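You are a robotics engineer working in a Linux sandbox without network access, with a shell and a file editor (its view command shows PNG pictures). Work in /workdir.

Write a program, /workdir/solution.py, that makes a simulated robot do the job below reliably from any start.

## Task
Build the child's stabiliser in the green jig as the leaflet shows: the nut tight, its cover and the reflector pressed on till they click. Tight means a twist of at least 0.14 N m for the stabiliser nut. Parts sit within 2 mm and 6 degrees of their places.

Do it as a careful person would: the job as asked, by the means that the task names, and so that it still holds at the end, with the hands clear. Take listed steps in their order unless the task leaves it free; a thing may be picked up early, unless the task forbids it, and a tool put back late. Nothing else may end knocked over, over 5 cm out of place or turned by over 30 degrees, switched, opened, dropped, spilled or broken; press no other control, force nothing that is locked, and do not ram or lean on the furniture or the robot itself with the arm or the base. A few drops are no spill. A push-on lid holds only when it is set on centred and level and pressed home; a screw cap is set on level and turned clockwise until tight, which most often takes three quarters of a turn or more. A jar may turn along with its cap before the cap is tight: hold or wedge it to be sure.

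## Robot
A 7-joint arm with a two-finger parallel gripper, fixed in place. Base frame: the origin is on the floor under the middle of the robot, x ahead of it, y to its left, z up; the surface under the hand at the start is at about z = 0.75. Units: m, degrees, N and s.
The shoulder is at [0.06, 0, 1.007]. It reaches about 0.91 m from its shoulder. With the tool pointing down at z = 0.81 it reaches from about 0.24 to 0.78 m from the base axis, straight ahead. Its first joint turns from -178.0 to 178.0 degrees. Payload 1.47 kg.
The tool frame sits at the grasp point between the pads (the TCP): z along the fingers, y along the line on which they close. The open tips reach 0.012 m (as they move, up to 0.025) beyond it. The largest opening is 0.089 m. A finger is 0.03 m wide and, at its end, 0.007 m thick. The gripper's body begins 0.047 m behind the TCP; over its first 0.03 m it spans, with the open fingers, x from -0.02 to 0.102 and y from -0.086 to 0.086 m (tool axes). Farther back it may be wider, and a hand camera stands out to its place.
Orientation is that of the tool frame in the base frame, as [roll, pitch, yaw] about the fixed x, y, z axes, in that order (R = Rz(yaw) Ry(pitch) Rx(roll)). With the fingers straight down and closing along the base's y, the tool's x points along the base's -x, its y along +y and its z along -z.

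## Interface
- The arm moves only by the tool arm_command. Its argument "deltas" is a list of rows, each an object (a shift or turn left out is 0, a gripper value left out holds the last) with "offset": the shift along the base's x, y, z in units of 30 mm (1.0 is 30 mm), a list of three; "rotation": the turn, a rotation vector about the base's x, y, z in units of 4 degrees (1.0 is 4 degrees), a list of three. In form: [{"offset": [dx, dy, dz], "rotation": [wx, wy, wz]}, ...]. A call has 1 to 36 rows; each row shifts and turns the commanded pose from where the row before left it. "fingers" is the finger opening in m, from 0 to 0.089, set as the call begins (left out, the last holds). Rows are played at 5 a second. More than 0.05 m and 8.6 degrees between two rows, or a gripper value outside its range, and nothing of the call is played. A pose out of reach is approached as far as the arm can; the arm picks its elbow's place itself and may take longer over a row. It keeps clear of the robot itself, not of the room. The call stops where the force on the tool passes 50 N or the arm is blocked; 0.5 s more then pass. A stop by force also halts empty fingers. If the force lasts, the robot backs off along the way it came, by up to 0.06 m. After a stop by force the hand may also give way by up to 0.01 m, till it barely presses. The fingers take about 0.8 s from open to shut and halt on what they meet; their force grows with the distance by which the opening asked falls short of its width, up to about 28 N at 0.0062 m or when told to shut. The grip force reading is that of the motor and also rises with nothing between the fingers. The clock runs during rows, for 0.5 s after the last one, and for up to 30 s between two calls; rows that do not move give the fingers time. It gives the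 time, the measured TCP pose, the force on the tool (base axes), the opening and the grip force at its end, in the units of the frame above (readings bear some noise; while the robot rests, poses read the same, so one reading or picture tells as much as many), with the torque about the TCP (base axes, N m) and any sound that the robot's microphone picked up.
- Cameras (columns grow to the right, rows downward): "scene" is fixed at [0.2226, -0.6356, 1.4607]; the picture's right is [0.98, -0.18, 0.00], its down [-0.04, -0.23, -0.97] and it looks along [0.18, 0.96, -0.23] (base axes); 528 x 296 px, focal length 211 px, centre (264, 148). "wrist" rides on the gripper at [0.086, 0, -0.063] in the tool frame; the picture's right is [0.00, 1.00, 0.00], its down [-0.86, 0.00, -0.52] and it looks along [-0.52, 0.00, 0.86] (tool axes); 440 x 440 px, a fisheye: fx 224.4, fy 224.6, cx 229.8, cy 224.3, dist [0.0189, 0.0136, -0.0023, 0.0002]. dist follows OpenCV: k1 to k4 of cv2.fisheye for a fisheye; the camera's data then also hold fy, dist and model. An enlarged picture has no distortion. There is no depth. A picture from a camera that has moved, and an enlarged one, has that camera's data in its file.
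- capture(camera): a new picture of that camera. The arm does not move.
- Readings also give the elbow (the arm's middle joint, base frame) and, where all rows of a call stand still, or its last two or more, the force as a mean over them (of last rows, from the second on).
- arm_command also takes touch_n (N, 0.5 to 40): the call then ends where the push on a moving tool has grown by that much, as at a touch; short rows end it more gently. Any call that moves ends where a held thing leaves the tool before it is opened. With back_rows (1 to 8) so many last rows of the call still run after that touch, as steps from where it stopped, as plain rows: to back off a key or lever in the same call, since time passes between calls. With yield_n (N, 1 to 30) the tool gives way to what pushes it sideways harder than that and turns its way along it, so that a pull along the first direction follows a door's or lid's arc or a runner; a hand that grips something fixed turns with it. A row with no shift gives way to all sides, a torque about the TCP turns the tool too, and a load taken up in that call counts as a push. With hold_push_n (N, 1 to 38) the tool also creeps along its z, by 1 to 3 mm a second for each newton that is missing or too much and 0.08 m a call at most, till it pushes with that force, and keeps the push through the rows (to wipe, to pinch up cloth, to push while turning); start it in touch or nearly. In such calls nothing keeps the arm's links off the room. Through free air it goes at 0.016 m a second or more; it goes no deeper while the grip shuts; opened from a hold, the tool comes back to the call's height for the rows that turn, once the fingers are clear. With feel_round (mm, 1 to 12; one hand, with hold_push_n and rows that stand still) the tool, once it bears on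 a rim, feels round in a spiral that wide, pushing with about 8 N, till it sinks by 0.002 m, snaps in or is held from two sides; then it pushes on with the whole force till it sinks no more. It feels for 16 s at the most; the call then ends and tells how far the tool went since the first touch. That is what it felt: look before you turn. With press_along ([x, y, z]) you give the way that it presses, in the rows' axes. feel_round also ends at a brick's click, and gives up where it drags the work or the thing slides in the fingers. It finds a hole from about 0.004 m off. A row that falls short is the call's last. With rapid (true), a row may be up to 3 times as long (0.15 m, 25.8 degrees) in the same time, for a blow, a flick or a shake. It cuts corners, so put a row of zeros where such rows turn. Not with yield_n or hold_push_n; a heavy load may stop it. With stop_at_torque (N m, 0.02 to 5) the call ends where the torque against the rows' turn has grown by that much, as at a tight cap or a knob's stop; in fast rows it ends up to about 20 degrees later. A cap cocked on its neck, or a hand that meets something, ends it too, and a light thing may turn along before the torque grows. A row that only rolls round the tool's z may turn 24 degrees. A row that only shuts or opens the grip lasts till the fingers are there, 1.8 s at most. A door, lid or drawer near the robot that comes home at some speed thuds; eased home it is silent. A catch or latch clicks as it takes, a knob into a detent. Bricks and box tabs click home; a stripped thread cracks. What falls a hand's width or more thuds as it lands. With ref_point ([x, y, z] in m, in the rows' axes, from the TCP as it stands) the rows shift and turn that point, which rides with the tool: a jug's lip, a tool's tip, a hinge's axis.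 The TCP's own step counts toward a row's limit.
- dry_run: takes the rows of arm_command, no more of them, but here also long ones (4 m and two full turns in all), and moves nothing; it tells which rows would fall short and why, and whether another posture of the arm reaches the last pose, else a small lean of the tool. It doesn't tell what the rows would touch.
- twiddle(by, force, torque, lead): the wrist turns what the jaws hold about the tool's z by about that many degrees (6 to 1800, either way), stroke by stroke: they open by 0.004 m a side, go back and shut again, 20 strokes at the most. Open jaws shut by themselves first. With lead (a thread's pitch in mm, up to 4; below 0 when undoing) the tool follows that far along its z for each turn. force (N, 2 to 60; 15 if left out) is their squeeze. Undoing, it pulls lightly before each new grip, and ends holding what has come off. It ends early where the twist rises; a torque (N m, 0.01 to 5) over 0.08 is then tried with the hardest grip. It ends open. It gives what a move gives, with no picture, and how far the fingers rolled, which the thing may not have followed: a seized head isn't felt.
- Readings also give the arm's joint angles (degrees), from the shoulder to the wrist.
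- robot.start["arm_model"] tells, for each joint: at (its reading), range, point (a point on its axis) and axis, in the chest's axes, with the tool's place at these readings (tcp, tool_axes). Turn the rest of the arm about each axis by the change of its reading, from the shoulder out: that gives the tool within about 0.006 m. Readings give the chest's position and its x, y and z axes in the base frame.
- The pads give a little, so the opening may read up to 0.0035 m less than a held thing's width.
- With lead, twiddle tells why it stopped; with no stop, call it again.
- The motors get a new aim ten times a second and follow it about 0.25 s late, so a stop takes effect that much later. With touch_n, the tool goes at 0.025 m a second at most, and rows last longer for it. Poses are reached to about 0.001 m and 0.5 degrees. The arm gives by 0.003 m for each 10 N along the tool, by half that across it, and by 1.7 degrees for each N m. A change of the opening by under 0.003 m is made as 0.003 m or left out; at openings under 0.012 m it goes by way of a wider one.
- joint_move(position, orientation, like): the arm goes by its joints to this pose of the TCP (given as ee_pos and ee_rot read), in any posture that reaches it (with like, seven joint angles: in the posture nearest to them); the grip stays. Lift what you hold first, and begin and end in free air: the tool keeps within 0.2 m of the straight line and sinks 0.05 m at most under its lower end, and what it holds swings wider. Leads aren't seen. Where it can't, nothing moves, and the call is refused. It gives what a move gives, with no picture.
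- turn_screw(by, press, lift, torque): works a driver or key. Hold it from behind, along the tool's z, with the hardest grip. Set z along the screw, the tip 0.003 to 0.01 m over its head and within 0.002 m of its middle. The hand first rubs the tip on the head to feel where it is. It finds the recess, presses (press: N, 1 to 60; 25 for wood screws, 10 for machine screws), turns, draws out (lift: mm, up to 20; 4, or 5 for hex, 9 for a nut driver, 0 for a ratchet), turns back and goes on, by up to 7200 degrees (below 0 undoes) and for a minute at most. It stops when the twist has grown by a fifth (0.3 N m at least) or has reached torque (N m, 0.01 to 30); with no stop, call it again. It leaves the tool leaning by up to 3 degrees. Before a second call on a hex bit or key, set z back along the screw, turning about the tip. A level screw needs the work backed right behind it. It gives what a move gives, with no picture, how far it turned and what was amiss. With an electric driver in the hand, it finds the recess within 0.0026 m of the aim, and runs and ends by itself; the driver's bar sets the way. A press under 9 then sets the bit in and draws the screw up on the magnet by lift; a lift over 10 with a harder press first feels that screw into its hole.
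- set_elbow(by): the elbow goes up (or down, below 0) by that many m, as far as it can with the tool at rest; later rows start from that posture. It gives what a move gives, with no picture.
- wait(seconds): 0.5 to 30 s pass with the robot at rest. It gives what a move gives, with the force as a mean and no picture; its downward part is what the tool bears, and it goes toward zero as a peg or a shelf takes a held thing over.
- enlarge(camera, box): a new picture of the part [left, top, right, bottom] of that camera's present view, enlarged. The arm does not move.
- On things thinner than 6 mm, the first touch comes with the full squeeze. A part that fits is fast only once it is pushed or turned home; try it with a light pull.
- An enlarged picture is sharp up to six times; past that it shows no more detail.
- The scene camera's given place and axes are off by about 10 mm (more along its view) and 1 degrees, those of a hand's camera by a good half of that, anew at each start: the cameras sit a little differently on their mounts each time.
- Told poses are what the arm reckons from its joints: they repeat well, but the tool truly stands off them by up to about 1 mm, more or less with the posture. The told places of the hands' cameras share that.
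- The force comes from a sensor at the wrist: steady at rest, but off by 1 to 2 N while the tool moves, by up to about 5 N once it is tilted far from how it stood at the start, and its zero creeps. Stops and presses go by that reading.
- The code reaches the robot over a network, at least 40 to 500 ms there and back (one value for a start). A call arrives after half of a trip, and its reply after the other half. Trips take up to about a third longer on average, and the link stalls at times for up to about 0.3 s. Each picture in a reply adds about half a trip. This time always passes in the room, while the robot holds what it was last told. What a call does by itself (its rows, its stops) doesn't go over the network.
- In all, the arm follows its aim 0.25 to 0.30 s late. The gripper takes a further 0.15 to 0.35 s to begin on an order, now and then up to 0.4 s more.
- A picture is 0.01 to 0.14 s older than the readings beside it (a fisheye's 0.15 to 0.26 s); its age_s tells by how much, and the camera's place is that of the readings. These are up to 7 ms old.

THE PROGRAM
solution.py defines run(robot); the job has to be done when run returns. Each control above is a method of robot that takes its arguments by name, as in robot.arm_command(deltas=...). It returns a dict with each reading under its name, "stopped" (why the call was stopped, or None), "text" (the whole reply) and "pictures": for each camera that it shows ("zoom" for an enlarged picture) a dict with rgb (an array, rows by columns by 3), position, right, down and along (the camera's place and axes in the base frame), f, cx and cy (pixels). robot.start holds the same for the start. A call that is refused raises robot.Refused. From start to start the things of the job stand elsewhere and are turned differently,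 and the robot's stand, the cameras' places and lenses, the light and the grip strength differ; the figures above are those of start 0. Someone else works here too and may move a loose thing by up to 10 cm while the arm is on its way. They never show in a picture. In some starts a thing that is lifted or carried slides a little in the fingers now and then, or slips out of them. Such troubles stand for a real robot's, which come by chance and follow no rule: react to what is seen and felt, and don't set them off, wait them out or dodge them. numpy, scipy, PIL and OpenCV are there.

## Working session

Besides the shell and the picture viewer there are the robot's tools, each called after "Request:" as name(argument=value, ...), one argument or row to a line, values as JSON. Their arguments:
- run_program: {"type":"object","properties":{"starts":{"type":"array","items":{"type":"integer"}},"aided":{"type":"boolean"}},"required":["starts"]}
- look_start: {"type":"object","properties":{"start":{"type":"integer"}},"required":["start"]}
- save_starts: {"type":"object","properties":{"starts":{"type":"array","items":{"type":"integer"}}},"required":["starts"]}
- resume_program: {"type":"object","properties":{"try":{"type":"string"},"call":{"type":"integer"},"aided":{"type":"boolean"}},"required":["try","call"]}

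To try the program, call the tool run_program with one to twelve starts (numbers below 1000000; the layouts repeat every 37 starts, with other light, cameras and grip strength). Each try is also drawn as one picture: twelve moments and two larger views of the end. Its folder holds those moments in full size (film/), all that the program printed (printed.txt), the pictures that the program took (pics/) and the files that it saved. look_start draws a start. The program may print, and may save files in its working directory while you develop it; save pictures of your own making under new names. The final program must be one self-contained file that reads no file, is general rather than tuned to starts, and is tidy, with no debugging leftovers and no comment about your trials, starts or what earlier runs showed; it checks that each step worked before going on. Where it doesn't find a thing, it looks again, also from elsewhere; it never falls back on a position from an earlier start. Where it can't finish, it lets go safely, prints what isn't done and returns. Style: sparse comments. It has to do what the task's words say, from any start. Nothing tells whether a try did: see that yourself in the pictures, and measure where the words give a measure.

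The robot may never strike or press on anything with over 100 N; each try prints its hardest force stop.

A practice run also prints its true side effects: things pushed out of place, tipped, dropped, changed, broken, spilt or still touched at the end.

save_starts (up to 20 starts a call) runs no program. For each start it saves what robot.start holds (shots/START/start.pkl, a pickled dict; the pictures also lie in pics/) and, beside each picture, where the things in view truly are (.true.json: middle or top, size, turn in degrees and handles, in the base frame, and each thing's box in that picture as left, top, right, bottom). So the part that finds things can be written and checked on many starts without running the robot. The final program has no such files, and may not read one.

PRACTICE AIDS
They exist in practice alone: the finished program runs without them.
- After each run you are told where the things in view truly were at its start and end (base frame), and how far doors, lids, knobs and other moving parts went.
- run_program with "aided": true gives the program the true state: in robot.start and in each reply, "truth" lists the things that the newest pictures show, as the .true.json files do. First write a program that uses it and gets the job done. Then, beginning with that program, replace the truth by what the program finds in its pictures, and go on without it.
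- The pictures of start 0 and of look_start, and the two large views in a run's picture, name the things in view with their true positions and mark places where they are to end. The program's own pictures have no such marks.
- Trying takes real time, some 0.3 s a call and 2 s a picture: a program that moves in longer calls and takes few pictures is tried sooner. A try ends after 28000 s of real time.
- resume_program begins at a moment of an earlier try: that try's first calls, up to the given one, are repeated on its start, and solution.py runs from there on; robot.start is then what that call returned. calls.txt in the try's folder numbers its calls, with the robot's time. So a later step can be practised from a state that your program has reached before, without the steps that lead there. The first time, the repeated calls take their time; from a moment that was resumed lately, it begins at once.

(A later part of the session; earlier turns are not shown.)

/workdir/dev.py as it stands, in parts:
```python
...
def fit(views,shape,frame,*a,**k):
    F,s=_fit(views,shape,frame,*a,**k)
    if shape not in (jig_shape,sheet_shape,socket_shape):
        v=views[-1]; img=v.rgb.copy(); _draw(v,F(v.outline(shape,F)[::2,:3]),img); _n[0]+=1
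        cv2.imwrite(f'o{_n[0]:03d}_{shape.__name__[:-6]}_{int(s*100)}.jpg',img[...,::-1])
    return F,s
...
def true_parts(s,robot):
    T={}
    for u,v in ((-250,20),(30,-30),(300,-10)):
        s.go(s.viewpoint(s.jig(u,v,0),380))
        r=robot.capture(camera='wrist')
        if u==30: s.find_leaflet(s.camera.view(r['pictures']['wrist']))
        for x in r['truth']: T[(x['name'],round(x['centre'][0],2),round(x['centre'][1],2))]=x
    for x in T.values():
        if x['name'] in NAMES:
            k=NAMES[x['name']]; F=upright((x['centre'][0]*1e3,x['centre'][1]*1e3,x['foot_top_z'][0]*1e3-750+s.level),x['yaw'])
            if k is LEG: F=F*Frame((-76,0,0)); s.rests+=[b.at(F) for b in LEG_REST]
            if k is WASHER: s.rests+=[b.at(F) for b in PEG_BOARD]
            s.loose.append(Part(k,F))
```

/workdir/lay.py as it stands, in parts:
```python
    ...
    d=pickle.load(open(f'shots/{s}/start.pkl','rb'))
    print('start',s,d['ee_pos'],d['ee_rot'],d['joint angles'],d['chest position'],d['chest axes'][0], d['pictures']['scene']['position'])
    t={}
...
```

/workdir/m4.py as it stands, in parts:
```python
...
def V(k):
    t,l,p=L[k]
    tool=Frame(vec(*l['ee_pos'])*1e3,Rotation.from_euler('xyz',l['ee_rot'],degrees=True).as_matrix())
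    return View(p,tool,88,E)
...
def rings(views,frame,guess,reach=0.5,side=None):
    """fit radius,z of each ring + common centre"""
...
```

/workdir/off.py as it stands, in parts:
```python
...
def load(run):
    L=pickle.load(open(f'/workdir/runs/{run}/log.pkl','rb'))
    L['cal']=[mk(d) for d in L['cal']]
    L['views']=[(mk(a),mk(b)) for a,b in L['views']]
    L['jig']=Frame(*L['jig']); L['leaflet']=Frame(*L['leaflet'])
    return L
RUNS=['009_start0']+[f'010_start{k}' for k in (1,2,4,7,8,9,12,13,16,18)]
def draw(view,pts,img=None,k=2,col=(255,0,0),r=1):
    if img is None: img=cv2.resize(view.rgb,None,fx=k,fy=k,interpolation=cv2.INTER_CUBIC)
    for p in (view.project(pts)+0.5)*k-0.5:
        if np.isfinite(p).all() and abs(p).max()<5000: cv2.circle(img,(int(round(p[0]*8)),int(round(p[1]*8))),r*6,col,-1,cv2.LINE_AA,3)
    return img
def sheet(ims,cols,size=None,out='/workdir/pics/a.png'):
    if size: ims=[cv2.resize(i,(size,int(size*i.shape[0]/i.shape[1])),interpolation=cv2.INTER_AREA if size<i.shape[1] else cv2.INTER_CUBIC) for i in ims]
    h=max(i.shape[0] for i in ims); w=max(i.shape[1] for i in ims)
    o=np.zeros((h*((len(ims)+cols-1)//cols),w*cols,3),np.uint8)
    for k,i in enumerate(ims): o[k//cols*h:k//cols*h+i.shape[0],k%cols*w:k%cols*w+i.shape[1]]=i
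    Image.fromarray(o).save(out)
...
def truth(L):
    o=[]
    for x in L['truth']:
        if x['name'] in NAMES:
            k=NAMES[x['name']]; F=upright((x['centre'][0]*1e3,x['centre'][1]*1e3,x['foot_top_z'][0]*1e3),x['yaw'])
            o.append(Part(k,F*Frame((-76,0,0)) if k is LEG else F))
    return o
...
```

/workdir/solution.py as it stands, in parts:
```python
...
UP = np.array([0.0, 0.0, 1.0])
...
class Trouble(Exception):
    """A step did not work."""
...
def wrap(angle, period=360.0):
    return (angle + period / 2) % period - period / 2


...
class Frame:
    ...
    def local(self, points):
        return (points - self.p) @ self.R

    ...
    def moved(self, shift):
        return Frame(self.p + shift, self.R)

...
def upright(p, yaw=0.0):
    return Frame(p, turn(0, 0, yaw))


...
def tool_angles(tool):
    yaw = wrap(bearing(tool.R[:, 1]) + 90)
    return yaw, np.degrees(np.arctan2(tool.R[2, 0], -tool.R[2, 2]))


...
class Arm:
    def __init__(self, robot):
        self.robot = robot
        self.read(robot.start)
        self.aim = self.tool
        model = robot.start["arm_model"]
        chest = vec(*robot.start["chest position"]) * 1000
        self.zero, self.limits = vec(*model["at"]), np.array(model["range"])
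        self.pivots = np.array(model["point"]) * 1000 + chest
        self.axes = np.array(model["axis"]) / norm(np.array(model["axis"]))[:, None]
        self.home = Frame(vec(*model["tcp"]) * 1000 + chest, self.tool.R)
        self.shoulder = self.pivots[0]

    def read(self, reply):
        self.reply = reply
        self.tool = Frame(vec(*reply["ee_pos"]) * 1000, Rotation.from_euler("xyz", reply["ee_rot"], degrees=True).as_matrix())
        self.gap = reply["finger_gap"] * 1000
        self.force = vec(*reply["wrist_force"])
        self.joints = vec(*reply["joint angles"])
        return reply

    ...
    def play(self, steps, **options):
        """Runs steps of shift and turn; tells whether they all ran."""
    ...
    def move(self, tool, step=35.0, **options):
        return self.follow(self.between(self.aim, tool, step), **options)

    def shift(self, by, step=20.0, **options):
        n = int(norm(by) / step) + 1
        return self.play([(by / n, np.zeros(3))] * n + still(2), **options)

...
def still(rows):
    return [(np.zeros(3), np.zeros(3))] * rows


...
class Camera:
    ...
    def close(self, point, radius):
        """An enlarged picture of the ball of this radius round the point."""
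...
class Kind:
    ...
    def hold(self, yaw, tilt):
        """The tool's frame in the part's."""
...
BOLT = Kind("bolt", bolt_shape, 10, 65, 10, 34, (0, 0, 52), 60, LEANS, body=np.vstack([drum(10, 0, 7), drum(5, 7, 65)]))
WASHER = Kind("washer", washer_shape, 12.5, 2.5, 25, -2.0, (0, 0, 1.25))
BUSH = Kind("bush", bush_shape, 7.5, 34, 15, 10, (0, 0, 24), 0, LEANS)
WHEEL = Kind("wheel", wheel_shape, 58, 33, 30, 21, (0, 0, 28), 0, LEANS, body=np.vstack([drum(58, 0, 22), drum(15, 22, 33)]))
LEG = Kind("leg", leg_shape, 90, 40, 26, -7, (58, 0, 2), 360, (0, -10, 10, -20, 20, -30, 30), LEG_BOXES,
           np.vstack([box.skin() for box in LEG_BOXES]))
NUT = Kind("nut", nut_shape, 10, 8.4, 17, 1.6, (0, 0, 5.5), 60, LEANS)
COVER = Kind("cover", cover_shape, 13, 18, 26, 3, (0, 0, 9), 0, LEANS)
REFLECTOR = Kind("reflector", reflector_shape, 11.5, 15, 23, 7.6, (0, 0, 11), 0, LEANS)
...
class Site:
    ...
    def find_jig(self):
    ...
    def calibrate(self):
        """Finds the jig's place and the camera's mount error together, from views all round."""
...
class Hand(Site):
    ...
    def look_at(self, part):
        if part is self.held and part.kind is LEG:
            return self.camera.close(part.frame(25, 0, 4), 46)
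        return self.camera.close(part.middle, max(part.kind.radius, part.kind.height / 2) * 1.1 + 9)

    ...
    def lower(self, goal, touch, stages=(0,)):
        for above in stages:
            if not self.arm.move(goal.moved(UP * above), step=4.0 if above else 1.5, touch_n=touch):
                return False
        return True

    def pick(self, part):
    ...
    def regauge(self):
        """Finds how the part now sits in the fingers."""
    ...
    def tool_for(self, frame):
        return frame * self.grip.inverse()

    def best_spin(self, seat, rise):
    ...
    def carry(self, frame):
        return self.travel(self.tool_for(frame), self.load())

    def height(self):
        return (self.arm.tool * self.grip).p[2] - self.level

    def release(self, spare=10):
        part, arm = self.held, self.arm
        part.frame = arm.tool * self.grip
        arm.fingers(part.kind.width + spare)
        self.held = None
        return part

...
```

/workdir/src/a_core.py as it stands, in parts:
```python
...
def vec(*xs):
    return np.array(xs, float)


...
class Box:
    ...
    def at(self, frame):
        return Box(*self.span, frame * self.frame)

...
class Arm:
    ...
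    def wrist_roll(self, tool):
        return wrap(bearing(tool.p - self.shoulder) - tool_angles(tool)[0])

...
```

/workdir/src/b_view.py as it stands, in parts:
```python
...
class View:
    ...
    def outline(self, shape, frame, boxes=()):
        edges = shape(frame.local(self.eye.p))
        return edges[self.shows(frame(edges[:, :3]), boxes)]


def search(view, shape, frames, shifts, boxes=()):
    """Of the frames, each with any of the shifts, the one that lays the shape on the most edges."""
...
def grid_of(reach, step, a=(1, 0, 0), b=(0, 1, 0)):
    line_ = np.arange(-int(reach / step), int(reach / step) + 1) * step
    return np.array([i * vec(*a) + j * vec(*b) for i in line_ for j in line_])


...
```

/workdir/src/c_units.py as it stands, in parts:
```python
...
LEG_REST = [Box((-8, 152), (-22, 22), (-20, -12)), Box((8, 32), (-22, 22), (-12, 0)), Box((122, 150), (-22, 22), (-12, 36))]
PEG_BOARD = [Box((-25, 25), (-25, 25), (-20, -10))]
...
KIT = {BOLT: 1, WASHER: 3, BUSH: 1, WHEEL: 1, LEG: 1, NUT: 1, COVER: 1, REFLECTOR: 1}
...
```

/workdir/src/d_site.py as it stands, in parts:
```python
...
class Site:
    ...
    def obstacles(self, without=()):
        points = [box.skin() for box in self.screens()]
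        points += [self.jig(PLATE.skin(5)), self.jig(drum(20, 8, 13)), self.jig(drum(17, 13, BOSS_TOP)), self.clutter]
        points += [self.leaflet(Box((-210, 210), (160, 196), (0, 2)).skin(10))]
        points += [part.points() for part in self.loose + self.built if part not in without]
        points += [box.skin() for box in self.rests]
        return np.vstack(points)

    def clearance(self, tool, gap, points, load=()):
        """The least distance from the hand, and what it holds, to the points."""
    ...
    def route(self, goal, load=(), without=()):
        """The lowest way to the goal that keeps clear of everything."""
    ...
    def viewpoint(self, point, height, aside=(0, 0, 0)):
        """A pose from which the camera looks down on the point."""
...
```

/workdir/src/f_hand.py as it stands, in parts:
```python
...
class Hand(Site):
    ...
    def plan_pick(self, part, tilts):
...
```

View /workdir/runs/016_start4/film.png

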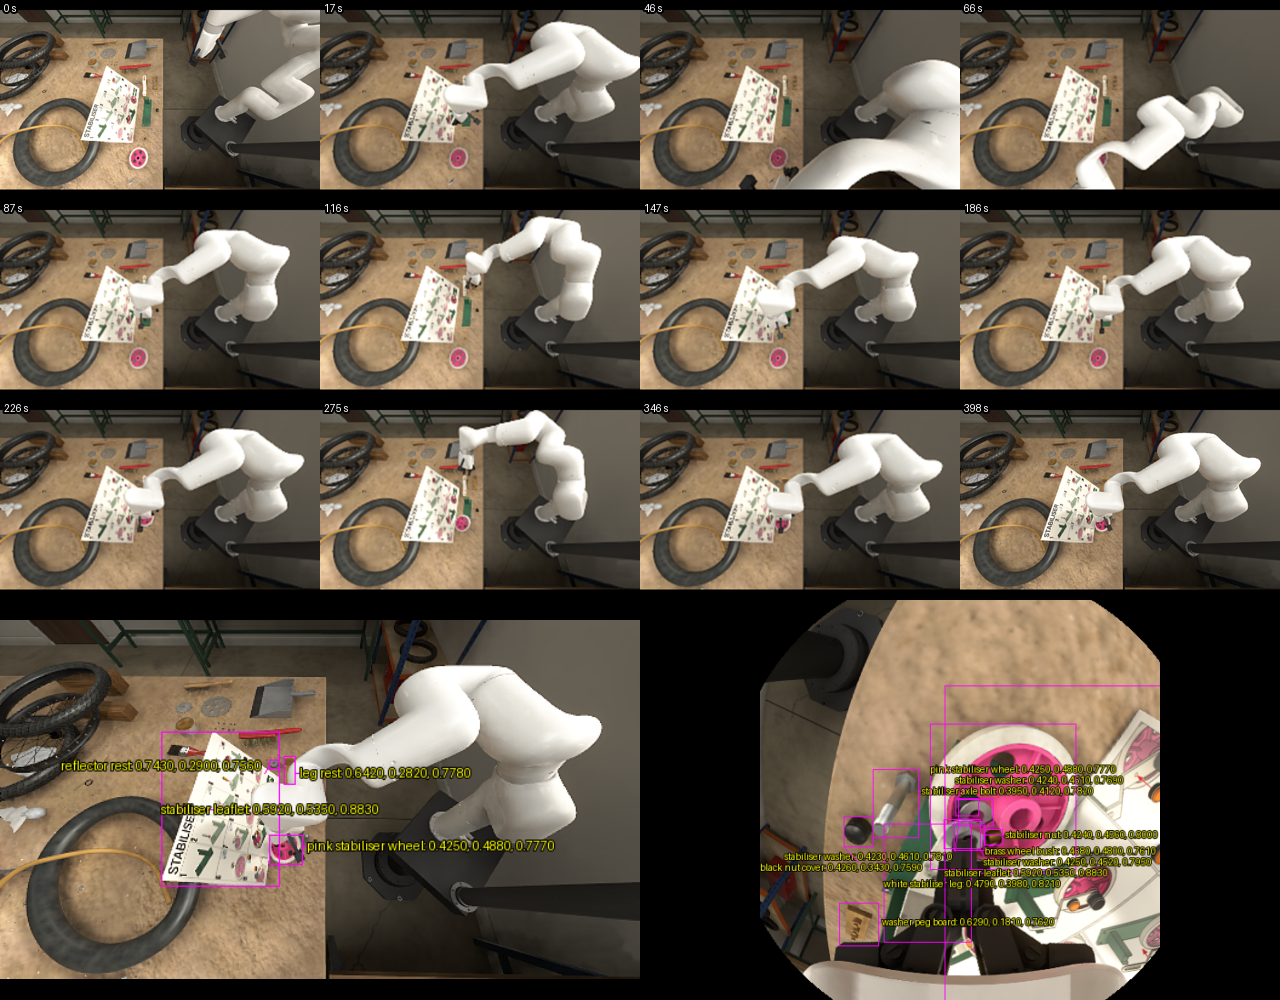

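```bash
cd /workdir; cat > t9.py <<'EOF'
for k in KIT: k.tilts=(0,10,20,30,38,45)
WASHER.tilts=(0,); LEG.tilts=(0,10,-10,20,-20,30,-30)
def extra(r):
    known=('time','ee_pos','ee_rot','wrist_force','mean force','ft_torque','finger_gap','grasp_force','joint angles','elbow','chest position','chest axes','text','pictures','truth','stopped')
    return {k:v for k,v in r.items() if k not in known}
def run(robot):
    s=Hand(robot); arm=s.arm
    s.find_jig(); s.calibrate(); true_parts(s,robot)
    get=lambda k:[p for p in s.loose if p.kind is k][0]
    def rep(t):
        print('  ',t,'foot',s.jig.local((arm.tool*s.grip).p),'F',arm.force,'gap',round(arm.gap,1),(arm.reply['stopped'] or '')[:60],extra(arm.reply))
        if arm.gap<5: raise Trouble('lost')
    s.pick(get(BOLT)); s.regauge()
    seat=s.best_spin(s.jig*Frame((0,0,12)),30)
    s.carry(seat.moved(UP*30)); s.regauge()
    s.lower(s.tool_for(seat.moved(UP*8)),4,(4,0))
    s.regauge()
    s.lower(s.tool_for(seat.moved(-UP*4)),4); rep('in')
    if s.height()>16:
        arm.play(still(8),hold_push_n=8,feel_round=3,press_along=[0,0,-1]); rep('felt')
    p=s.release(); s.built.append(p); arm.shift(UP*60)
    p.frame=seat
    for k,z,stop in ((WASHER,18.4,2.5),(BUSH,20.9,0),(WHEEL,20.9,0),(WASHER,54.9,1.5),(LEG,57.4,0),(WASHER,61.4,2.5)):
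        s.pick(get(k))
        seat=s.best_spin(s.jig*Frame((0,0,z)),90-z)
        s.carry(seat.moved(UP*(92-z))); v=s.regauge()
        s.lower(s.tool_for(seat.moved(UP*(79-z))),4,(4,0))
        s.lower(s.tool_for(seat.moved(UP*(stop or -2))),4); rep('in')
        p=s.release(); p.frame=seat; s.built.append(p); arm.shift(UP*(100-z))
    s.pick(get(NUT))
    z=77; seat=s.best_spin(s.jig*Frame((0,0,z)),20)
    s.carry(seat.moved(UP*15)); v=s.regauge()
    s.lower(s.tool_for(seat.moved(UP*2)),4,(4,0))
    s.lower(s.tool_for(seat.moved(UP*-14)),4); rep('in')
    nut=s.release(8); s.built.append(nut); arm.shift(UP*30)
    yaw=nut.frame.yaw+30; yaw=s.jig.yaw+180+wrap(yaw-s.jig.yaw-180,60)
    tool=upright((*s.jig.p[:2],nut.frame.p[2]),0)*NUT.hold(yaw,0)
    arm.move(tool.moved(UP*30)); s.lower(tool,4,(4,0))
    for k in range(4):
        r=arm.read(robot.twiddle(by=1800,force=15,torque=0.2,lead=1.5)); arm.aim=arm.tool
        print(r['stopped'],extra(r),r['ft_torque'],arm.gap,tool_angles(arm.tool))
        z=arm.tool.p[2]-tool.p[2]+nut.frame.p[2]-s.level
        print('z',z); s.camera.close(s.jig(0,0,70),25)
        if r['stopped'] and 'strokes' not in r['stopped']: break
    nut.frame=s.jig*Frame((0,0,z)); arm.shift(UP*40)
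    for k,seat in ((COVER,s.jig*Frame((0,0,64))),(REFLECTOR,s.jig*Frame((42,0,55)))):
        s.pick(get(k))
        seat=s.best_spin(seat,20)
        s.carry(seat.moved(UP*28)); v=s.regauge()
        s.lower(s.tool_for(seat.moved(UP*(15 if k is COVER else 9))),4,(4,0)); rep('above')
        s.lower(s.tool_for(seat.moved(UP*-6)),4); rep('in'); s.regauge()
        arm.shift(-UP*10,step=1.0,touch_n=32); rep('pressed'); s.regauge(); rep('seen')
        p=s.release(); s.built.append(p); arm.shift(UP*40); s.look_at(p)
EOF
cat src/[a-f]_*.py dev.py t9.py > solution.py
```

```text
(no output)
```

Request:
run_program(
  starts=[2,5,9,13],
  aided=true,
)

```text
start 2: the program crashed; ended at 145 s after 70 calls; force stops 0; side effects: none; picture: runs/017_start2/film.png
truly, at the start (base frame, m): stabiliser axle bolt middle [0.325, 0.552, 0.782], turned -26.0 degrees; stabiliser washer middle [0.579, 0.141, 0.771], turned -53.0 degrees; brass wheel bush middle [0.378, 0.607, 0.767], turned 52.0 degrees; pink stabiliser wheel middle [0.244, 0.706, 0.766], turned 43.0 degrees; stabiliser washer middle [0.606, 0.105, 0.771], turned -53.0 degrees; white stabiliser leg middle [0.677, 0.168, 0.79], turned -55.0 degrees; stabiliser washer middle [0.634, 0.069, 0.771], turned -53.0 degrees; stabiliser nut middle [0.318, 0.487, 0.754], turned 50.0 degrees; black nut cover middle [0.421, 0.274, 0.759], turned 119.0 degrees; washer peg board middle [0.606, 0.105, 0.762], turned -53.0 degrees
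truly, at the end (base frame, m): stabiliser axle bolt middle [0.424, 0.382, 0.795], turned -45.0 degrees; stabiliser washer middle [0.424, 0.382, 0.77], turned -9.0 degrees; brass wheel bush middle [0.378, 0.607, 0.767], turned 52.0 degrees; pink stabiliser wheel middle [0.244, 0.706, 0.766], turned 43.0 degrees; white stabiliser leg middle [0.677, 0.168, 0.79], turned -55.0 degrees; stabiliser nut middle [0.318, 0.487, 0.754], turned 50.0 degrees; round orange reflector middle [0.56, 0.296, 0.758], turned -85.0 degrees; stabiliser leaflet middle [0.592, 0.464, 0.883], turned -45.0 degrees
bolt gap 10.0 off [ 0.89 -0.    0.03] angles [125.  -1.] F [0.1 0.  0.1] y -0.08
   in foot [ 0.05  0.41 11.4 ] F [0.2 0.  0.3] gap 10.0 stopped in row 9: the force on the tool changed by as much a {"joints allow a turn about the tool's z of": [240.0, -150.0], 'stopped in row 9': "the force on the tool changed by as much as was asked; the commanded pose now lies on the row's line, as far along as the tool got"}
washer gap 24.0 off [ 0.02 -0.    0.16] angles [97. -0.] F [ 0.4 -0.4  0.4] y -0.0
   in hand [ 0.46 -0.58 -0.02] [-0.    0.13  0.  ] 0.65   in hand [-2.31 -0.4   3.06] [ 0.   3.9 -0. ] 0.79
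   in foot [ 0.01  0.15 20.08] F [ 0.5  0.  -0.1] gap 24.0  {"joints allow a turn about the tool's z of": [300.0, -120.0]}
Traceback (most recent call last):
  File "solution.py", line 1068, in run
    s.pick(get(k))
    ~~~~~~^^^^^^^^
  File "solution.py", line 955, in pick
    self.go((part.frame * hold).moved(UP * (kind.height - kind.low + 18)))
    ~~~~~~~^^^^^^^^^^^^^^^^^^^^^^^^^^^^^^^^^^^^^^^^^^^^^^^^^^^^^^^^^^^^^^^
  File "solution.py", line 802, in go
    if not self.travel(goal) or norm(self.arm.tool.p - goal.p) > 8:
           ~~~~~~~~~~~^^^^^^
  File "solution.py", line 799, in travel
    return self.arm.follow(self.route(goal, load, without))
                           ~~~~~~~~~~^^^^^^^^^^^^^^^^^^^^^
  File "solution.py", line 795, in route
    raise Trouble("no free way for the hand")
<run_path>.Trouble: no free way for the hand

start 5: the program crashed; ended at 640 s after 193 calls; force stops 0; side effects: none; picture: runs/017_start5/film.png
truly, at the start (base frame, m): stabiliser axle bolt middle [0.492, 0.379, 0.782], turned 101.0 degrees; stabiliser washer middle [0.524, 0.187, 0.771], turned -49.0 degrees; brass wheel bush middle [0.32, 0.443, 0.767], turned 44.0 degrees; pink stabiliser wheel middle [0.205, 0.668, 0.766], turned -126.0 degrees; stabiliser washer middle [0.554, 0.153, 0.771], turned -49.0 degrees; white stabiliser leg middle [0.638, 0.206, 0.79], turned -54.0 degrees; stabiliser washer middle [0.584, 0.119, 0.771], turned -49.0 degrees; stabiliser nut middle [0.275, 0.532, 0.754], turned -111.0 degrees; black nut cover middle [0.168, 0.55, 0.759], turned 66.0 degrees; round orange reflector middle [0.469, 0.235, 0.757], turned -53.0 degrees
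truly, at the end (base frame, m): pink stabiliser wheel middle [0.389, 0.418, 0.788], turned -128.0 degrees; stabiliser washer middle [0.389, 0.417, 0.807], turned -9.0 degrees; white stabiliser leg middle [0.443, 0.363, 0.828], turned -45.0 degrees; stabiliser washer middle [0.389, 0.417, 0.813], turned 32.0 degrees; stabiliser nut middle [0.389, 0.417, 0.818], turned -124.0 degrees; black nut cover middle [0.226, 0.432, 0.759], turned -135.0 degrees; round orange reflector middle [0.469, 0.235, 0.757], turned -53.0 degrees; stabiliser leaflet middle [0.556, 0.5, 0.883], turned -45.0 degrees; washer peg board middle [0.554, 0.153, 0.762], turned -49.0 degrees; leg rest middle [0.635, 0.211, 0.778], turned -54.0 degrees; reflector rest middle [0.707, 0.255, 0.756], turned -45.0 degrees
.2 0.5 0.4] gap 23.7  {"joints allow a turn about the tool's z of": [290.0, -130.0]}
leg gap 25.6 off [-0.75  0.   -0.02] angles [126.  -0.] F [ 0.7  0.4 -0.3] y 0.4
   in foot [ 0.45  0.22 58.12] F [ 0.1  0.3 -0.3] gap 25.6 stopped in row 16: the force on the tool changed by as much  {"joints allow a turn about the tool's z of": [300.0, -120.0], 'stopped in row 16': "the force on the tool changed by as much as was asked; the commanded pose now lies on the row's line, as far along as the tool got"}
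washer gap 24.8 off [-0.11 -0.    0.43] angles [71. -0.] F [ 0.1  0.1 -0.3] y -0.12
   in hand [ 0.24 -0.11  0.02] [0.   0.01 0.  ] 0.83   in hand [ 2.03 -0.09 -1.46] [-0.    1.11 -0.  ] 0.93
   in foot [ 0.37 -0.13 64.31] F [ 0.2  0.3 -0.1] gap 24.4  {"joints allow a turn about the tool's z of": [290.0, -100.0]}
nut gap 16.8 off [ 0.29 -0.   -0.47] angles [99. -0.] F [ 0.3  0.2 -0.2] y -0.35
   in foot [-0.42  0.18 73.83] F [0.8 0.2 0.3] gap 16.8 stopped in row 6: the force on the tool changed by as much a {"joints allow a turn about the tool's z of": [260.0, -130.0], 'stopped in row 6': "the force on the tool changed by as much as was asked; the commanded pose now lies on the row's line, as far along as the tool got"}
None {'fingers rolled': 1140.0, 'strokes': 7} [-0.08, 0.08, 0.01] 26.5 (np.float64(-127.59581095671359), np.float64(-0.3000292451133579))
z 69.78376030033996
the twist at the wrist rose to the torque asked for {'fingers rolled': 1009.0, 'strokes': 8} [-0.04, 0.07, 0.02] 26.5 (np.float64(-34.005236112687214), np.float64(-0.500027415428492))
z 66.78376030033996
cover gap 25.2 off [ 0.47  0.   -0.06] angles [136.   0.] F [ 0.3  0.3 -0.5] y 0.24
   in hand [0. 0. 0.] [0. 0. 0.] 0.0   in hand [-1.85 -0.13 14.76] [-0. 40.  0.] 0.0
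   above foot [-0.24 -0.44 79.79] F [0.2 0.2 0. ] gap 0.0  {"joints allow a turn about the tool's z of": [260.0, -130.0]}
Traceback (most recent call last):
  File "solution.py", line 1094, in run
    s.lower(s.tool_for(seat.moved(UP*(15 if k is COVER else 9))),4,(4,0)); rep('above')
                                                                           ~~~^^^^^^^^^
  File "solution.py", line 1056, in rep
    if arm.gap<5: raise Trouble('lost')
                  ^^^^^^^^^^^^^^^^^^^^^
<run_path>.Trouble: lost

start 9: the program crashed; ended at 54 s after 31 calls; force stops 0; side effects: none; picture: runs/017_start9/film.png
truly, at the start (base frame, m): stabiliser axle bolt middle [0.291, 0.756, 0.782], turned 48.0 degrees; stabiliser washer middle [0.376, 0.258, 0.771], turned -37.0 degrees; brass wheel bush middle [0.205, 0.535, 0.767], turned 127.0 degrees; pink stabiliser wheel middle [0.09, 0.636, 0.766], turned -61.0 degrees; stabiliser washer middle [0.412, 0.231, 0.771], turned -37.0 degrees; white stabiliser leg middle [0.499, 0.267, 0.79], turned -45.0 degrees; stabiliser washer middle [0.448, 0.204, 0.771], turned -37.0 degrees; stabiliser nut middle [0.244, 0.723, 0.754], turned 144.0 degrees; black nut cover middle [0.132, 0.49, 0.759], turned 134.0 degrees; round orange reflector middle [0.613, 0.207, 0.757], turned -177.0 degrees
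truly, at the end (base frame, m): stabiliser axle bolt middle [0.291, 0.756, 0.782], turned 48.0 degrees; stabiliser washer middle [0.376, 0.258, 0.771], turned -37.0 degrees; brass wheel bush middle [0.205, 0.535, 0.767], turned 127.0 degrees; pink stabiliser wheel middle [0.09, 0.636, 0.766], turned -61.0 degrees; stabiliser washer middle [0.412, 0.231, 0.771], turned -37.0 degrees; white stabiliser leg middle [0.499, 0.267, 0.79], turned -45.0 degrees; stabiliser washer middle [0.448, 0.204, 0.771], turned -37.0 degrees; stabiliser nut middle [0.244, 0.723, 0.754], turned 144.0 degrees; black nut cover middle [0.132, 0.49, 0.759], turned 134.0 degrees; round orange reflector middle [0.613, 0.207, 0.757], turned -177.0 degrees; stabiliser leaflet middle [0.447, 0.517, 0.883], turned -47.0 degrees
Traceback (most recent call last):
  File "solution.py", line 1057, in run
    s.pick(get(BOLT)); s.regauge()
    ~~~~~~^^^^^^^^^^^
  File "solution.py", line 955, in pick
    self.go((part.frame * hold).moved(UP * (kind.height - kind.low + 18)))
    ~~~~~~~^^^^^^^^^^^^^^^^^^^^^^^^^^^^^^^^^^^^^^^^^^^^^^^^^^^^^^^^^^^^^^^
  File "solution.py", line 802, in go
    if not self.travel(goal) or norm(self.arm.tool.p - goal.p) > 8:
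           ~~~~~~~~~~~^^^^^^
  File "solution.py", line 799, in travel
    return self.arm.follow(self.route(goal, load, without))
                           ~~~~~~~~~~^^^^^^^^^^^^^^^^^^^^^
  File "solution.py", line 795, in route
    raise Trouble("no free way for the hand")
<run_path>.Trouble: no free way for the hand

start 13: the program crashed; ended at 555 s after 184 calls; force stops 0; side effects: none; picture: runs/017_start13/film.png
truly, at the start (base frame, m): stabiliser axle bolt middle [0.431, 0.414, 0.782], turned 42.0 degrees; stabiliser washer middle [0.527, 0.315, 0.771], turned -35.0 degrees; brass wheel bush middle [0.354, 0.478, 0.767], turned -90.0 degrees; pink stabiliser wheel middle [0.211, 0.784, 0.766], turned -103.0 degrees; stabiliser washer middle [0.564, 0.289, 0.771], turned -35.0 degrees; white stabiliser leg middle [0.648, 0.341, 0.79], turned -54.0 degrees; stabiliser nut middle [0.395, 0.616, 0.754], turned -59.0 degrees; black nut cover middle [0.366, 0.725, 0.759], turned 17.0 degrees
truly, at the end (base frame, m): stabiliser axle bolt middle [0.424, 0.523, 0.794], turned 71.0 degrees; pink stabiliser wheel middle [0.425, 0.523, 0.788], turned -88.0 degrees; stabiliser washer middle [0.424, 0.523, 0.807], turned -16.0 degrees; white stabiliser leg middle [0.479, 0.469, 0.828], turned -45.0 degrees; stabiliser washer middle [0.424, 0.523, 0.813], turned 16.0 degrees; stabiliser nut middle [0.424, 0.523, 0.818], turned 173.0 degrees; black nut cover middle [0.366, 0.725, 0.759], turned 17.0 degrees; stabiliser leaflet middle [0.592, 0.606, 0.883], turned -45.0 degrees
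ow 6: the force on the tool changed by as much a {"joints allow a turn about the tool's z of": [290.0, -110.0], 'stopped in row 6': "the force on the tool changed by as much as was asked; the commanded pose now lies on the row's line, as far along as the tool got"}
washer gap 24.4 off [-0.27  0.   -0.08] angles [115.   0.] F [-0.3 -0.3  0. ] y 0.71
   in foot [ 0.06 -0.1  56.45] F [-0.1  0.4  0.1] gap 24.4  {"joints allow a turn about the tool's z of": [280.0, -110.0]}
leg gap 26.1 off [ 0.05  0.   -0.36] angles [126.   0.] F [-0.7 -0.1  0.6] y 0.09
   in foot [-0.14  0.52 58.08] F [-0.3  0.1  0.4] gap 26.1 stopped in row 17: the force on the tool changed by as much  {"joints allow a turn about the tool's z of": [290.0, -110.0], 'stopped in row 17': "the force on the tool changed by as much as was asked; the commanded pose now lies on the row's line, as far along as the tool got"}
washer gap 24.8 off [-0.22  0.   -0.34] angles [85. -0.] F [-0.1  0.2  0.4] y 0.02
   in foot [ 0.53 -0.18 63.62] F [-0.4  0.   0.7] gap 24.8  {"joints allow a turn about the tool's z of": [280.0, -110.0]}
nut gap 16.8 off [0.46 0.   0.32] angles [-88.  -0.] F [-0.4 -0.1  0.8] y 0.14
   in foot [-0.15 -0.12 72.71] F [-0.1 -0.3  0.6] gap 16.8 stopped in row 6: the force on the tool changed by as much a {"joints allow a turn about the tool's z of": [310.0, -80.0], 'stopped in row 6': "the force on the tool changed by as much as was asked; the commanded pose now lies on the row's line, as far along as the tool got"}
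None {'fingers rolled': 1190.0, 'strokes': 7} [0.01, -0.06, 0.01] 26.4 (np.float64(-125.80069814268859), np.float64(0.1000024369838991))
z 67.1034056258344
None {'fingers rolled': 890.0, 'strokes': 6} [0.09, -0.04, 0.0] 26.4 (np.float64(-116.00349067090553), np.float64(-0.5000121843256036))
z 64.1034056258344
the twist at the wrist rose to the torque asked for {'fingers rolled': 83.0, 'strokes': 3} [0.06, -0.07, 0.01] 26.4 (np.float64(-35.900000000000006), np.float64(0.0))
z 63.70340562583431
Traceback (most recent call last):
  File "solution.py", line 1091, in run
    s.pick(get(k))
    ~~~~~~^^^^^^^^
  File "solution.py", line 953, in pick
    hold, gap = self.plan_pick(part, kind.tilts)
    ^^^^^^^^^
TypeError: cannot unpack non-iterable NoneType object
```

```bash
cd /workdir; cat lay.py; ls shots/2 shots/2/pics; python3 -c "
import json
for x in json.load(open('shots/2/pics/000_scene.true.json'))[:40] if isinstance(json.load(open('shots/2/pics/000_scene.true.json')),list) else [json.load(open('shots/2/pics/000_scene.true.json'))]: print(str(x)[:400])
"; tail -22 runs/017_start5/calls.txt | tr '\n' ';'; ls runs/017_start5 | grep cover
```

```text
import json,pickle,sys,glob
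for s in map(int,sys.argv[1:]):
    d=pickle.load(open(f'shots/{s}/start.pkl','rb'))
    print('start',s,d['ee_pos'],d['ee_rot'],d['joint angles'],d['chest position'],d['chest axes'][0], d['pictures']['scene']['position'])
    t={}
    for c in ('scene','wrist'):
        for x in json.load(open(f'shots/{s}/pics/000_{c}.true.json'))['things']:
            k=(x['name'],tuple(x['centre']))
            t.setdefault(k,[x,''])
            if 'box' in x: t[k][1]+=c[0]
    for k,(x,v) in t.items(): print('   ',x['name'].ljust(28),x['centre'],x['size'],x['yaw'],x['tilt'],x['foot_top_z'],v, {a:b for a,b in x.items() if a not in ('name','centre','size','yaw','tilt','foot_top_z','box')})
shots/2:
pics
start.pkl

shots/2/pics:
000_scene.json
000_scene.png
000_scene.true.json
000_wrist.json
000_wrist.png
000_wrist.true.json
{'time_s': 0.0, 'things': [{'name': 'stabiliser axle bolt', 'centre': [0.325, 0.552, 0.782], 'size': [0.017, 0.02, 0.065], 'yaw': -26.0, 'tilt': 0, 'foot_top_z': [0.75, 0.815]}, {'name': 'stabiliser washer', 'centre': [0.579, 0.141, 0.771], 'size': [0.025, 0.024, 0.002], 'yaw': -53.0, 'tilt': 0, 'foot_top_z': [0.77, 0.772]}, {'name': 'brass wheel bush', 'centre': [0.378, 0.607, 0.767], 'size': [0.
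172 450.5 s arm_command;173 453.4 s arm_command;174 455.4 s arm_command;175 518.1 s twiddle;176 518.6 s enlarge;177 596.5 s twiddle;178 596.9 s enlarge;179 599.1 s arm_command;180 603.2 s arm_command;181 603.6 s enlarge;182 608.9 s arm_command;183 614.5 s arm_command;184 615.0 s enlarge;185 618.1 s arm_command;186 620.3 s arm_command;187 623.1 s arm_command;188 623.5 s enlarge;189 626.5 s arm_command;190 630.8 s arm_command;191 631.2 s enlarge;192 637.4 s arm_command;193 639.4 s arm_command;o053_cover_96.jpg
o054_cover_75.jpg
o055_cover_89.jpg
o056_cover_88.jpg
o057_cover_0.jpg
o058_cover_0.jpg
```

```bash
cd /workdir; cat > p1.py <<'EOF'
from off import *
for k in KIT: k.tilts=(0,10,20,30,38,45)
WASHER.tilts=(0,); LEG.tilts=(0,10,-10,20,-20,30,-30)
class Fake:
    def __init__(s,n): s.start=pickle.load(open(f'shots/{n}/start.pkl','rb'))
def site(run):
    L=load(run); s=Hand(Fake(int(run.split('start')[1]))); s.jig=L['jig']; s.leaflet=L['leaflet']; s.loose=truth(L); s.level=750
    for p in s.loose: s.rests+=[b.at(p.frame) for b in {LEG:LEG_REST,WASHER:PEG_BOARD}.get(p.kind,[])]
    return s
if __name__=='__main__':
  for run in RUNS:
    s=site(run); arm=s.arm; out=[]; t=time.time()
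    for p in list(s.loose):
        k=p.kind; d=np.hypot(*p.frame.p[:2]); tag=f'{k.name[:4]}{d:.0f}'
        v=s.viewpoint(p.middle,170)
        if v is None: out.append(tag+' NOVIEW'); continue
        arm.tool=v; pl=s.plan_pick(p,k.tilts)
        if pl is None: out.append(tag+' NOPLAN'+str(s.jig.local(p.frame.p).round())); continue
        arm.gap=pl[1]; goal=(p.frame*pl[0]).moved(UP*(k.height-k.low+18))
        try: s.route(goal); tilt=tool_angles(goal)[1]; out+= [tag+f' t{tilt:.0f}'] if abs(tilt)>1 else []
        except Trouble: out.append(tag+f' NOROUTE {np.round(tool_angles(v))} {np.round(tool_angles(goal))} roll {arm.wrist_roll(v):.0f} {arm.wrist_roll(goal):.0f} room {s.clearance(goal,arm.gap,s.obstacles()):.1f}')
        arm.gap=88
    print(run[4:],' | '.join(out),round(time.time()-t))
EOF
python3 p1.py
```

```text
start0 whee753 t10 41
start1 whee852 t30 | nut715 NOPLAN[86. 42.  0.] 29
start2 bush715 NOROUTE [62. 15.] [-58.  10.] roll -0 120 room 10.7 | whee747 t10 | refl633 NOPLAN[157.  36.  -6.] 43
start4 bolt766 t10 | refl860 t38 25
start7  42
start8 whee845 t30 | refl772 t20 34
start9 bolt810 NOROUTE [13. 15.] [28. 30.] roll 65 45 room 8.7 | nut763 NOROUTE [46. 15.] [54. 20.] roll 33 22 room 3.1 43
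start12 nut511 t20 52
start13 whee812 t30 | cove812 t45 | refl923 NOPLAN[352. 207.   1.] 24
start16 whee883 t45 | refl913 NOPLAN[319. 192.   0.] 33
start18 cove596 NOPLAN[104.  47.   1.] | refl597 NOROUTE [-8. 15.] [154.  45.] roll 34 -132 room 12.6 59
```

```bash
cd /workdir; cat > p2.py <<'EOF'
from off import *
for run in RUNS:
    L=load(run); J=L['jig']; n=int(run.split('start')[1])
    t0={}
    for c in ('scene','wrist'):
        for x in json.load(open(f'shots/{n}/pics/000_{c}.true.json'))['things']: t0[(x['name'],tuple(x['centre']))]=x
    f=lambda x:str(J.local(vec(*x['centre'][:2],x['foot_top_z'][0])*1e3).round().astype(int).tolist()).replace(' ','')
    print(n,'jig',J.p.round(),'| start',[f(x) for x in t0.values() if 'orange' in x['name']],'| survey',' '.join(x['name'].split()[-1][:4]+f(x)+str(x['tilt'] or '') for x in L['truth'] if 'washer' not in x['name'] and 'leaf' not in x['name'] and 'leg' not in x['name']))
EOF
python3 p2.py
```

```text
0 jig [460. 347. 749.] | start ['[42,-24,9]'] | survey bolt[-186,36,1] bush[23,-74,1] whee[-281,155,1] nut[-232,-41,1] cove[-126,31,1] refl[42,-24,9] nut[-575,-295,1] shel[-670,-290,1] rest[340,110,1] brus[470,130,1] crum[546,333,1] crum[543,358,1]
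1 jig [460. 488. 750.] | start [] | survey bolt[-289,-14,0] bush[128,-86,0] whee[-293,123,0] nut[86,42,0] cove[-230,-68,0] refl[189,43,0] rest[341,109,0] brus[470,129,0] crum[544,356,0] crum[581,335,0] crum[553,384,0] crum[586,388,0]
2 jig [424. 382. 749.] | start [] | survey bolt[-190,50,1] bush[-192,127,1] whee[-357,102,1] nut[-149,-1,1] cove[74,-78,1] refl[157,36,-6]29 nut[-575,-295,1] shel[-669,-290,1] rest[341,111,1] brus[471,131,1] crum[546,334,1] crum[543,359,1]
4 jig [425. 453. 749.] | start [] | survey bolt[-346,52,1] bush[-126,-5,1] whee[-233,29,1] nut[-71,-58,1] cove[79,-77,1] refl[335,180,1] rest[340,110,1] brus[470,130,1] crum[546,333,1]
7 jig [460. 416. 749.] | start ['[95,-10,9]'] | survey bolt[102,-84,1] bush[44,-85,1] whee[-327,-6,1] nut[-154,-12,1] cove[-129,36,1] refl[95,-10,9] rest[339,110,1] brus[469,131,1] crum[544,334,1] crum[542,359,1] crum[579,338,1]
8 jig [424. 453. 750.] | start ['[299,99,0]'] | survey bolt[-8,-72,0] bush[-160,-45,0] whee[-288,167,0] nut[90,-67,0] cove[-80,33,0] refl[299,99,0] nut[-576,-294,0] rest[341,109,0] brus[471,129,0] crum[547,331,0]
9 jig [282. 453. 749.] | start ['[408,59,1]'] | survey bolt[-207,222,1] bush[-112,4,1] whee[-265,-5,1] nut[-217,165,1] cove[-133,-79,1] refl[408,59,1] nut[-575,-292,1] rest[341,110,1] brus[471,129,1] crum[548,332,1] crum[545,357,1]
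12 jig [424. 381. 749.] | start ['[76,-17,9]'] | survey bush[45,-65,1] whee[-285,35,1] nut[82,-71,1] cove[-185,22,1] refl[76,-17,9] nut[-575,-296,1] shel[-670,-290,1] bolt[231,-56,1] rest[340,111,1] brus[470,131,1] crum[546,334,1] crum[542,359,1]
13 jig [425. 523. 749.] | start [] | survey whee[-336,34,1] nut[-87,44,1] cove[-184,101,1] nut[-576,-295,1] bolt[81,-73,1] bush[-18,-82,1] rest[340,108,1] refl[352,207,1] brus[470,129,1] crum[546,331,1] crum[543,355,1]
16 jig [460. 488. 750.] | start [] | survey bolt[200,-67,0] bush[145,-100,0] whee[-289,157,0] nut[-91,-23,0] cove[36,-66,0] nut[-575,-295,0] refl[319,192,0] rest[340,110,0] brus[469,130,0] crum[543,358,0] crum[579,337,0]
18 jig [424. 311. 749.] | start [] | survey bolt[85,-72,1] bush[-84,23,1] whee[-259,147,1] nut[-70,-57,1] cove[104,47,1] nut[-575,-294,1] shel[-670,-288,1] refl[173,20,-5]29 rest[340,109,1] brus[470,130,1] crum[547,332,1]
```

```bash
cd /workdir; cat m5.py; echo ----; cat m4.py | head -30; ls runs/008_start0 | head
```

```text
from m4 import *
ims=[]
for kind,ks,p in ((BOLT,(39,40,41),(354.5,504.2,750)),(BUSH,(42,43,44),(424.8,278.5,750)),(WHEEL,(45,46,47),(371,654.8,750)),(NUT,(48,49,50),(267.6,482.3,750)),(COVER,(51,52,53),(393,458,750)),(REFLECTOR,(54,55,56),(473.3,300.4,758)),(WASHER,(57,58,59),(608.1,104.1,770)),(LEG,(60,62,64),None)):
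    views=[V(k) for k in ks]
    if kind is LEG:
        import json
        t=[t for t in json.load(open('shots/0/pics/000_scene.true.json'))['things'] if 'white' in t['name']][0]
        F=upright((699,150,770),t['yaw'])*Frame((-76,0,0)); F=search(views[0],kind.shape,F,grid_of(4,.5),(-1,0,1))
    else: F=search(views[0],kind.shape,upright(p),grid_of(2,.3),range(0,kind.period or 1,3))
    sl=(2,2,2,0,0,3 if kind.period else 0)
    G,s=fit(views,kind.shape,F,sl)
    print(kind.name,G.p,round(G.yaw,1),round(s,2),[(fit([v],kind.shape,G,sl)[0].p-G.p,round(float(fit([v],kind.shape,G,sl)[1]),2)) for v in views])
    v=views[1]; ims.append(draw(v,G(v.outline(kind.shape,G)[::2,:3]),k=1))
sheet(ims,4)
----
from off import *
L=pickle.load(open('runs/008_start0/log.pkl','rb'))
E=Frame((3.58,3.89,4.37),turn(0.36,-0.73,0.37))
def V(k):
    t,l,p=L[k]
    tool=Frame(vec(*l['ee_pos'])*1e3,Rotation.from_euler('xyz',l['ee_rot'],degrees=True).as_matrix())
    return View(p,tool,88,E)
def ortho(view,frame,z,half,res=0.08):
    g=ground((0,0,z),0,half,half,res)[::-1]
    return view.sample(view.rgb,view.project(frame(g)))
def rings(views,frame,guess,reach=0.5,side=None):
    """fit radius,z of each ring + common centre"""
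    x=np.r_[frame.p[:2],np.ravel(guess)]
    n=len(guess)
    def pts(x,k): return ring(x[2+2*k],x[3+2*k],96)+np.r_[x[:2],750,0,0,0]
    for rc in (reach*2,reach,reach/2):
        D=[]
        for v in views:
            for k in range(n):
                e=pts(x,k); keep=v.shows(e[:,:3])
                if side and side[k]: keep&=facing(e,v.eye.p)==(side[k]>0)
                D.append((v,k,keep)+v.edges(e[keep,:3],e[keep,3:],rc))
        f=lambda x:np.concatenate([softened(((v.project(pts(x,k)[keep,:3])-px)*ac).sum(1)/v.scale(frame.p),rc/2)*w for v,k,keep,px,ac,w in D])
        x=least_squares(f,x,method='lm').x
    return x,np.median(abs(f(x)))
if __name__=='__main__':
  import json
  T={}
  for c in ('scene','wrist'):
    for t in json.load(open(f'shots/0/pics/000_{c}.true.json'))['things']: T.setdefault(t['name'],t['centre'])
calls.txt
film
film.png
log.pkl
mount.npy
pics
printed.txt
solution.py
```

```bash
cd /workdir; cat > m6.py <<'EOF'
from m4 import *
ims=[]
for kind,ks,p in ((REFLECTOR,(54,55,56),(473.3,300.4,758)),(COVER,(51,52,53),(393,458,750))):
    views=[V(k) for k in ks]
    F=search(views[0],kind.shape,[upright(p)],grid_of(2,.3))
    G,s=fit(views,kind.shape,F,(2,2,0,0,0,0))
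    for v in views:
        e=G.local(v.eye.p); print(e)
        img=np.clip(255*(v.rgb/255.)**0.6,0,255).astype(np.uint8)
        ims.append(draw(v,G(v.outline(kind.shape,G)[::3,:3]),img=img,k=1))
sheet(ims,3,400)
EOF
python3 m6.py
```

```text
[-30.84   3.89 208.68]
[-91.24   3.5  188.78]
[-90.66  94.61 178.37]
[-30.29   4.42 210.88]
[-90.39   3.82 189.98]
[-90.3   95.53 180.77]
```

View /workdir/pics/a.png

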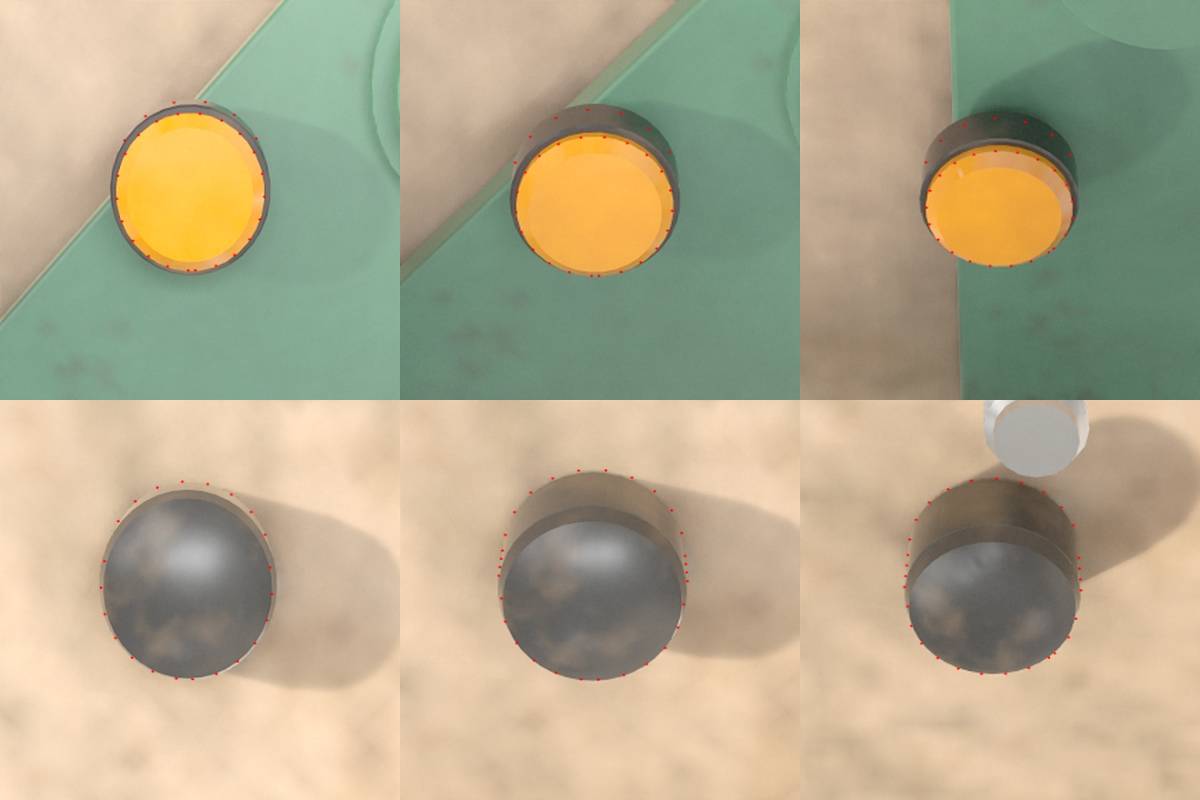

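```bash
cd /workdir; cat > m7.py <<'EOF'
from m4 import *
views=[V(k) for k in (54,55,56)]
F=upright((473.3,300.4,758)); F=search(views[0],REFLECTOR.shape,[F],grid_of(2,.3)); G,s=fit(views,REFLECTOR.shape,F,(2,2,0,0,0,0))
x,m=rings(views,G,[(10.5,8+12.8),(11.5,8+5.5),(11.5,8+12.3)],0.3,[0,1,-1]); print(x[:2]-G.p[:2],x[2:].reshape(-1,2)-(0,8),m)
views=[V(k) for k in (51,52,53)]
F=upright((393,458,750)); F=search(views[0],COVER.shape,[F],grid_of(2,.3)); G,s=fit(views,COVER.shape,F,(2,2,0,0,0,0))
x,m=rings(views,G,[(12.0,15.3),(12.9,0.3),(13,13)],0.3,[0,1,1]); print(x[:2]-G.p[:2],x[2:].reshape(-1,2),m)
import json
for n in (0,7,8):
  for t in json.load(open(f'shots/{n}/pics/000_scene.true.json'))['things']:
    if 'orange' in t['name'] or 'cover' in t['name']: print(t)
EOF
python3 m7.py
```

```text
[-0.01  0.  ] [[10.65 13.56]
 [11.41  5.27]
 [11.51 12.19]] 0.0622210834482539
[-0.01  0.09] [[11.98 15.24]
 [12.75  0.59]
 [12.78 12.49]] 0.05153726940008832
{'name': 'black nut cover', 'centre': [0.393, 0.458, 0.759], 'size': [0.026, 0.026, 0.018], 'yaw': -144.0, 'tilt': 0, 'foot_top_z': [0.75, 0.768]}
{'name': 'round orange reflector', 'centre': [0.473, 0.3, 0.765], 'size': [0.023, 0.023, 0.015], 'yaw': 63.0, 'tilt': 0, 'foot_top_z': [0.758, 0.773]}
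{'name': 'black nut cover', 'centre': [0.395, 0.533, 0.759], 'size': [0.026, 0.026, 0.018], 'yaw': 15.0, 'tilt': 0, 'foot_top_z': [0.75, 0.768]}
{'name': 'round orange reflector', 'centre': [0.52, 0.342, 0.765], 'size': [0.023, 0.023, 0.015], 'yaw': 111.0, 'tilt': 0, 'foot_top_z': [0.758, 0.773]}
{'name': 'black nut cover', 'centre': [0.391, 0.533, 0.759], 'size': [0.026, 0.026, 0.018], 'yaw': 167.0, 'tilt': 0, 'foot_top_z': [0.75, 0.768], 'box': [271, 246, 280, 256]}
{'name': 'round orange reflector', 'centre': [0.706, 0.312, 0.757], 'size': [0.023, 0.023, 0.015], 'yaw': 74.0, 'tilt': 0, 'foot_top_z': [0.75, 0.765], 'box': [138, 251, 148, 260]}
```

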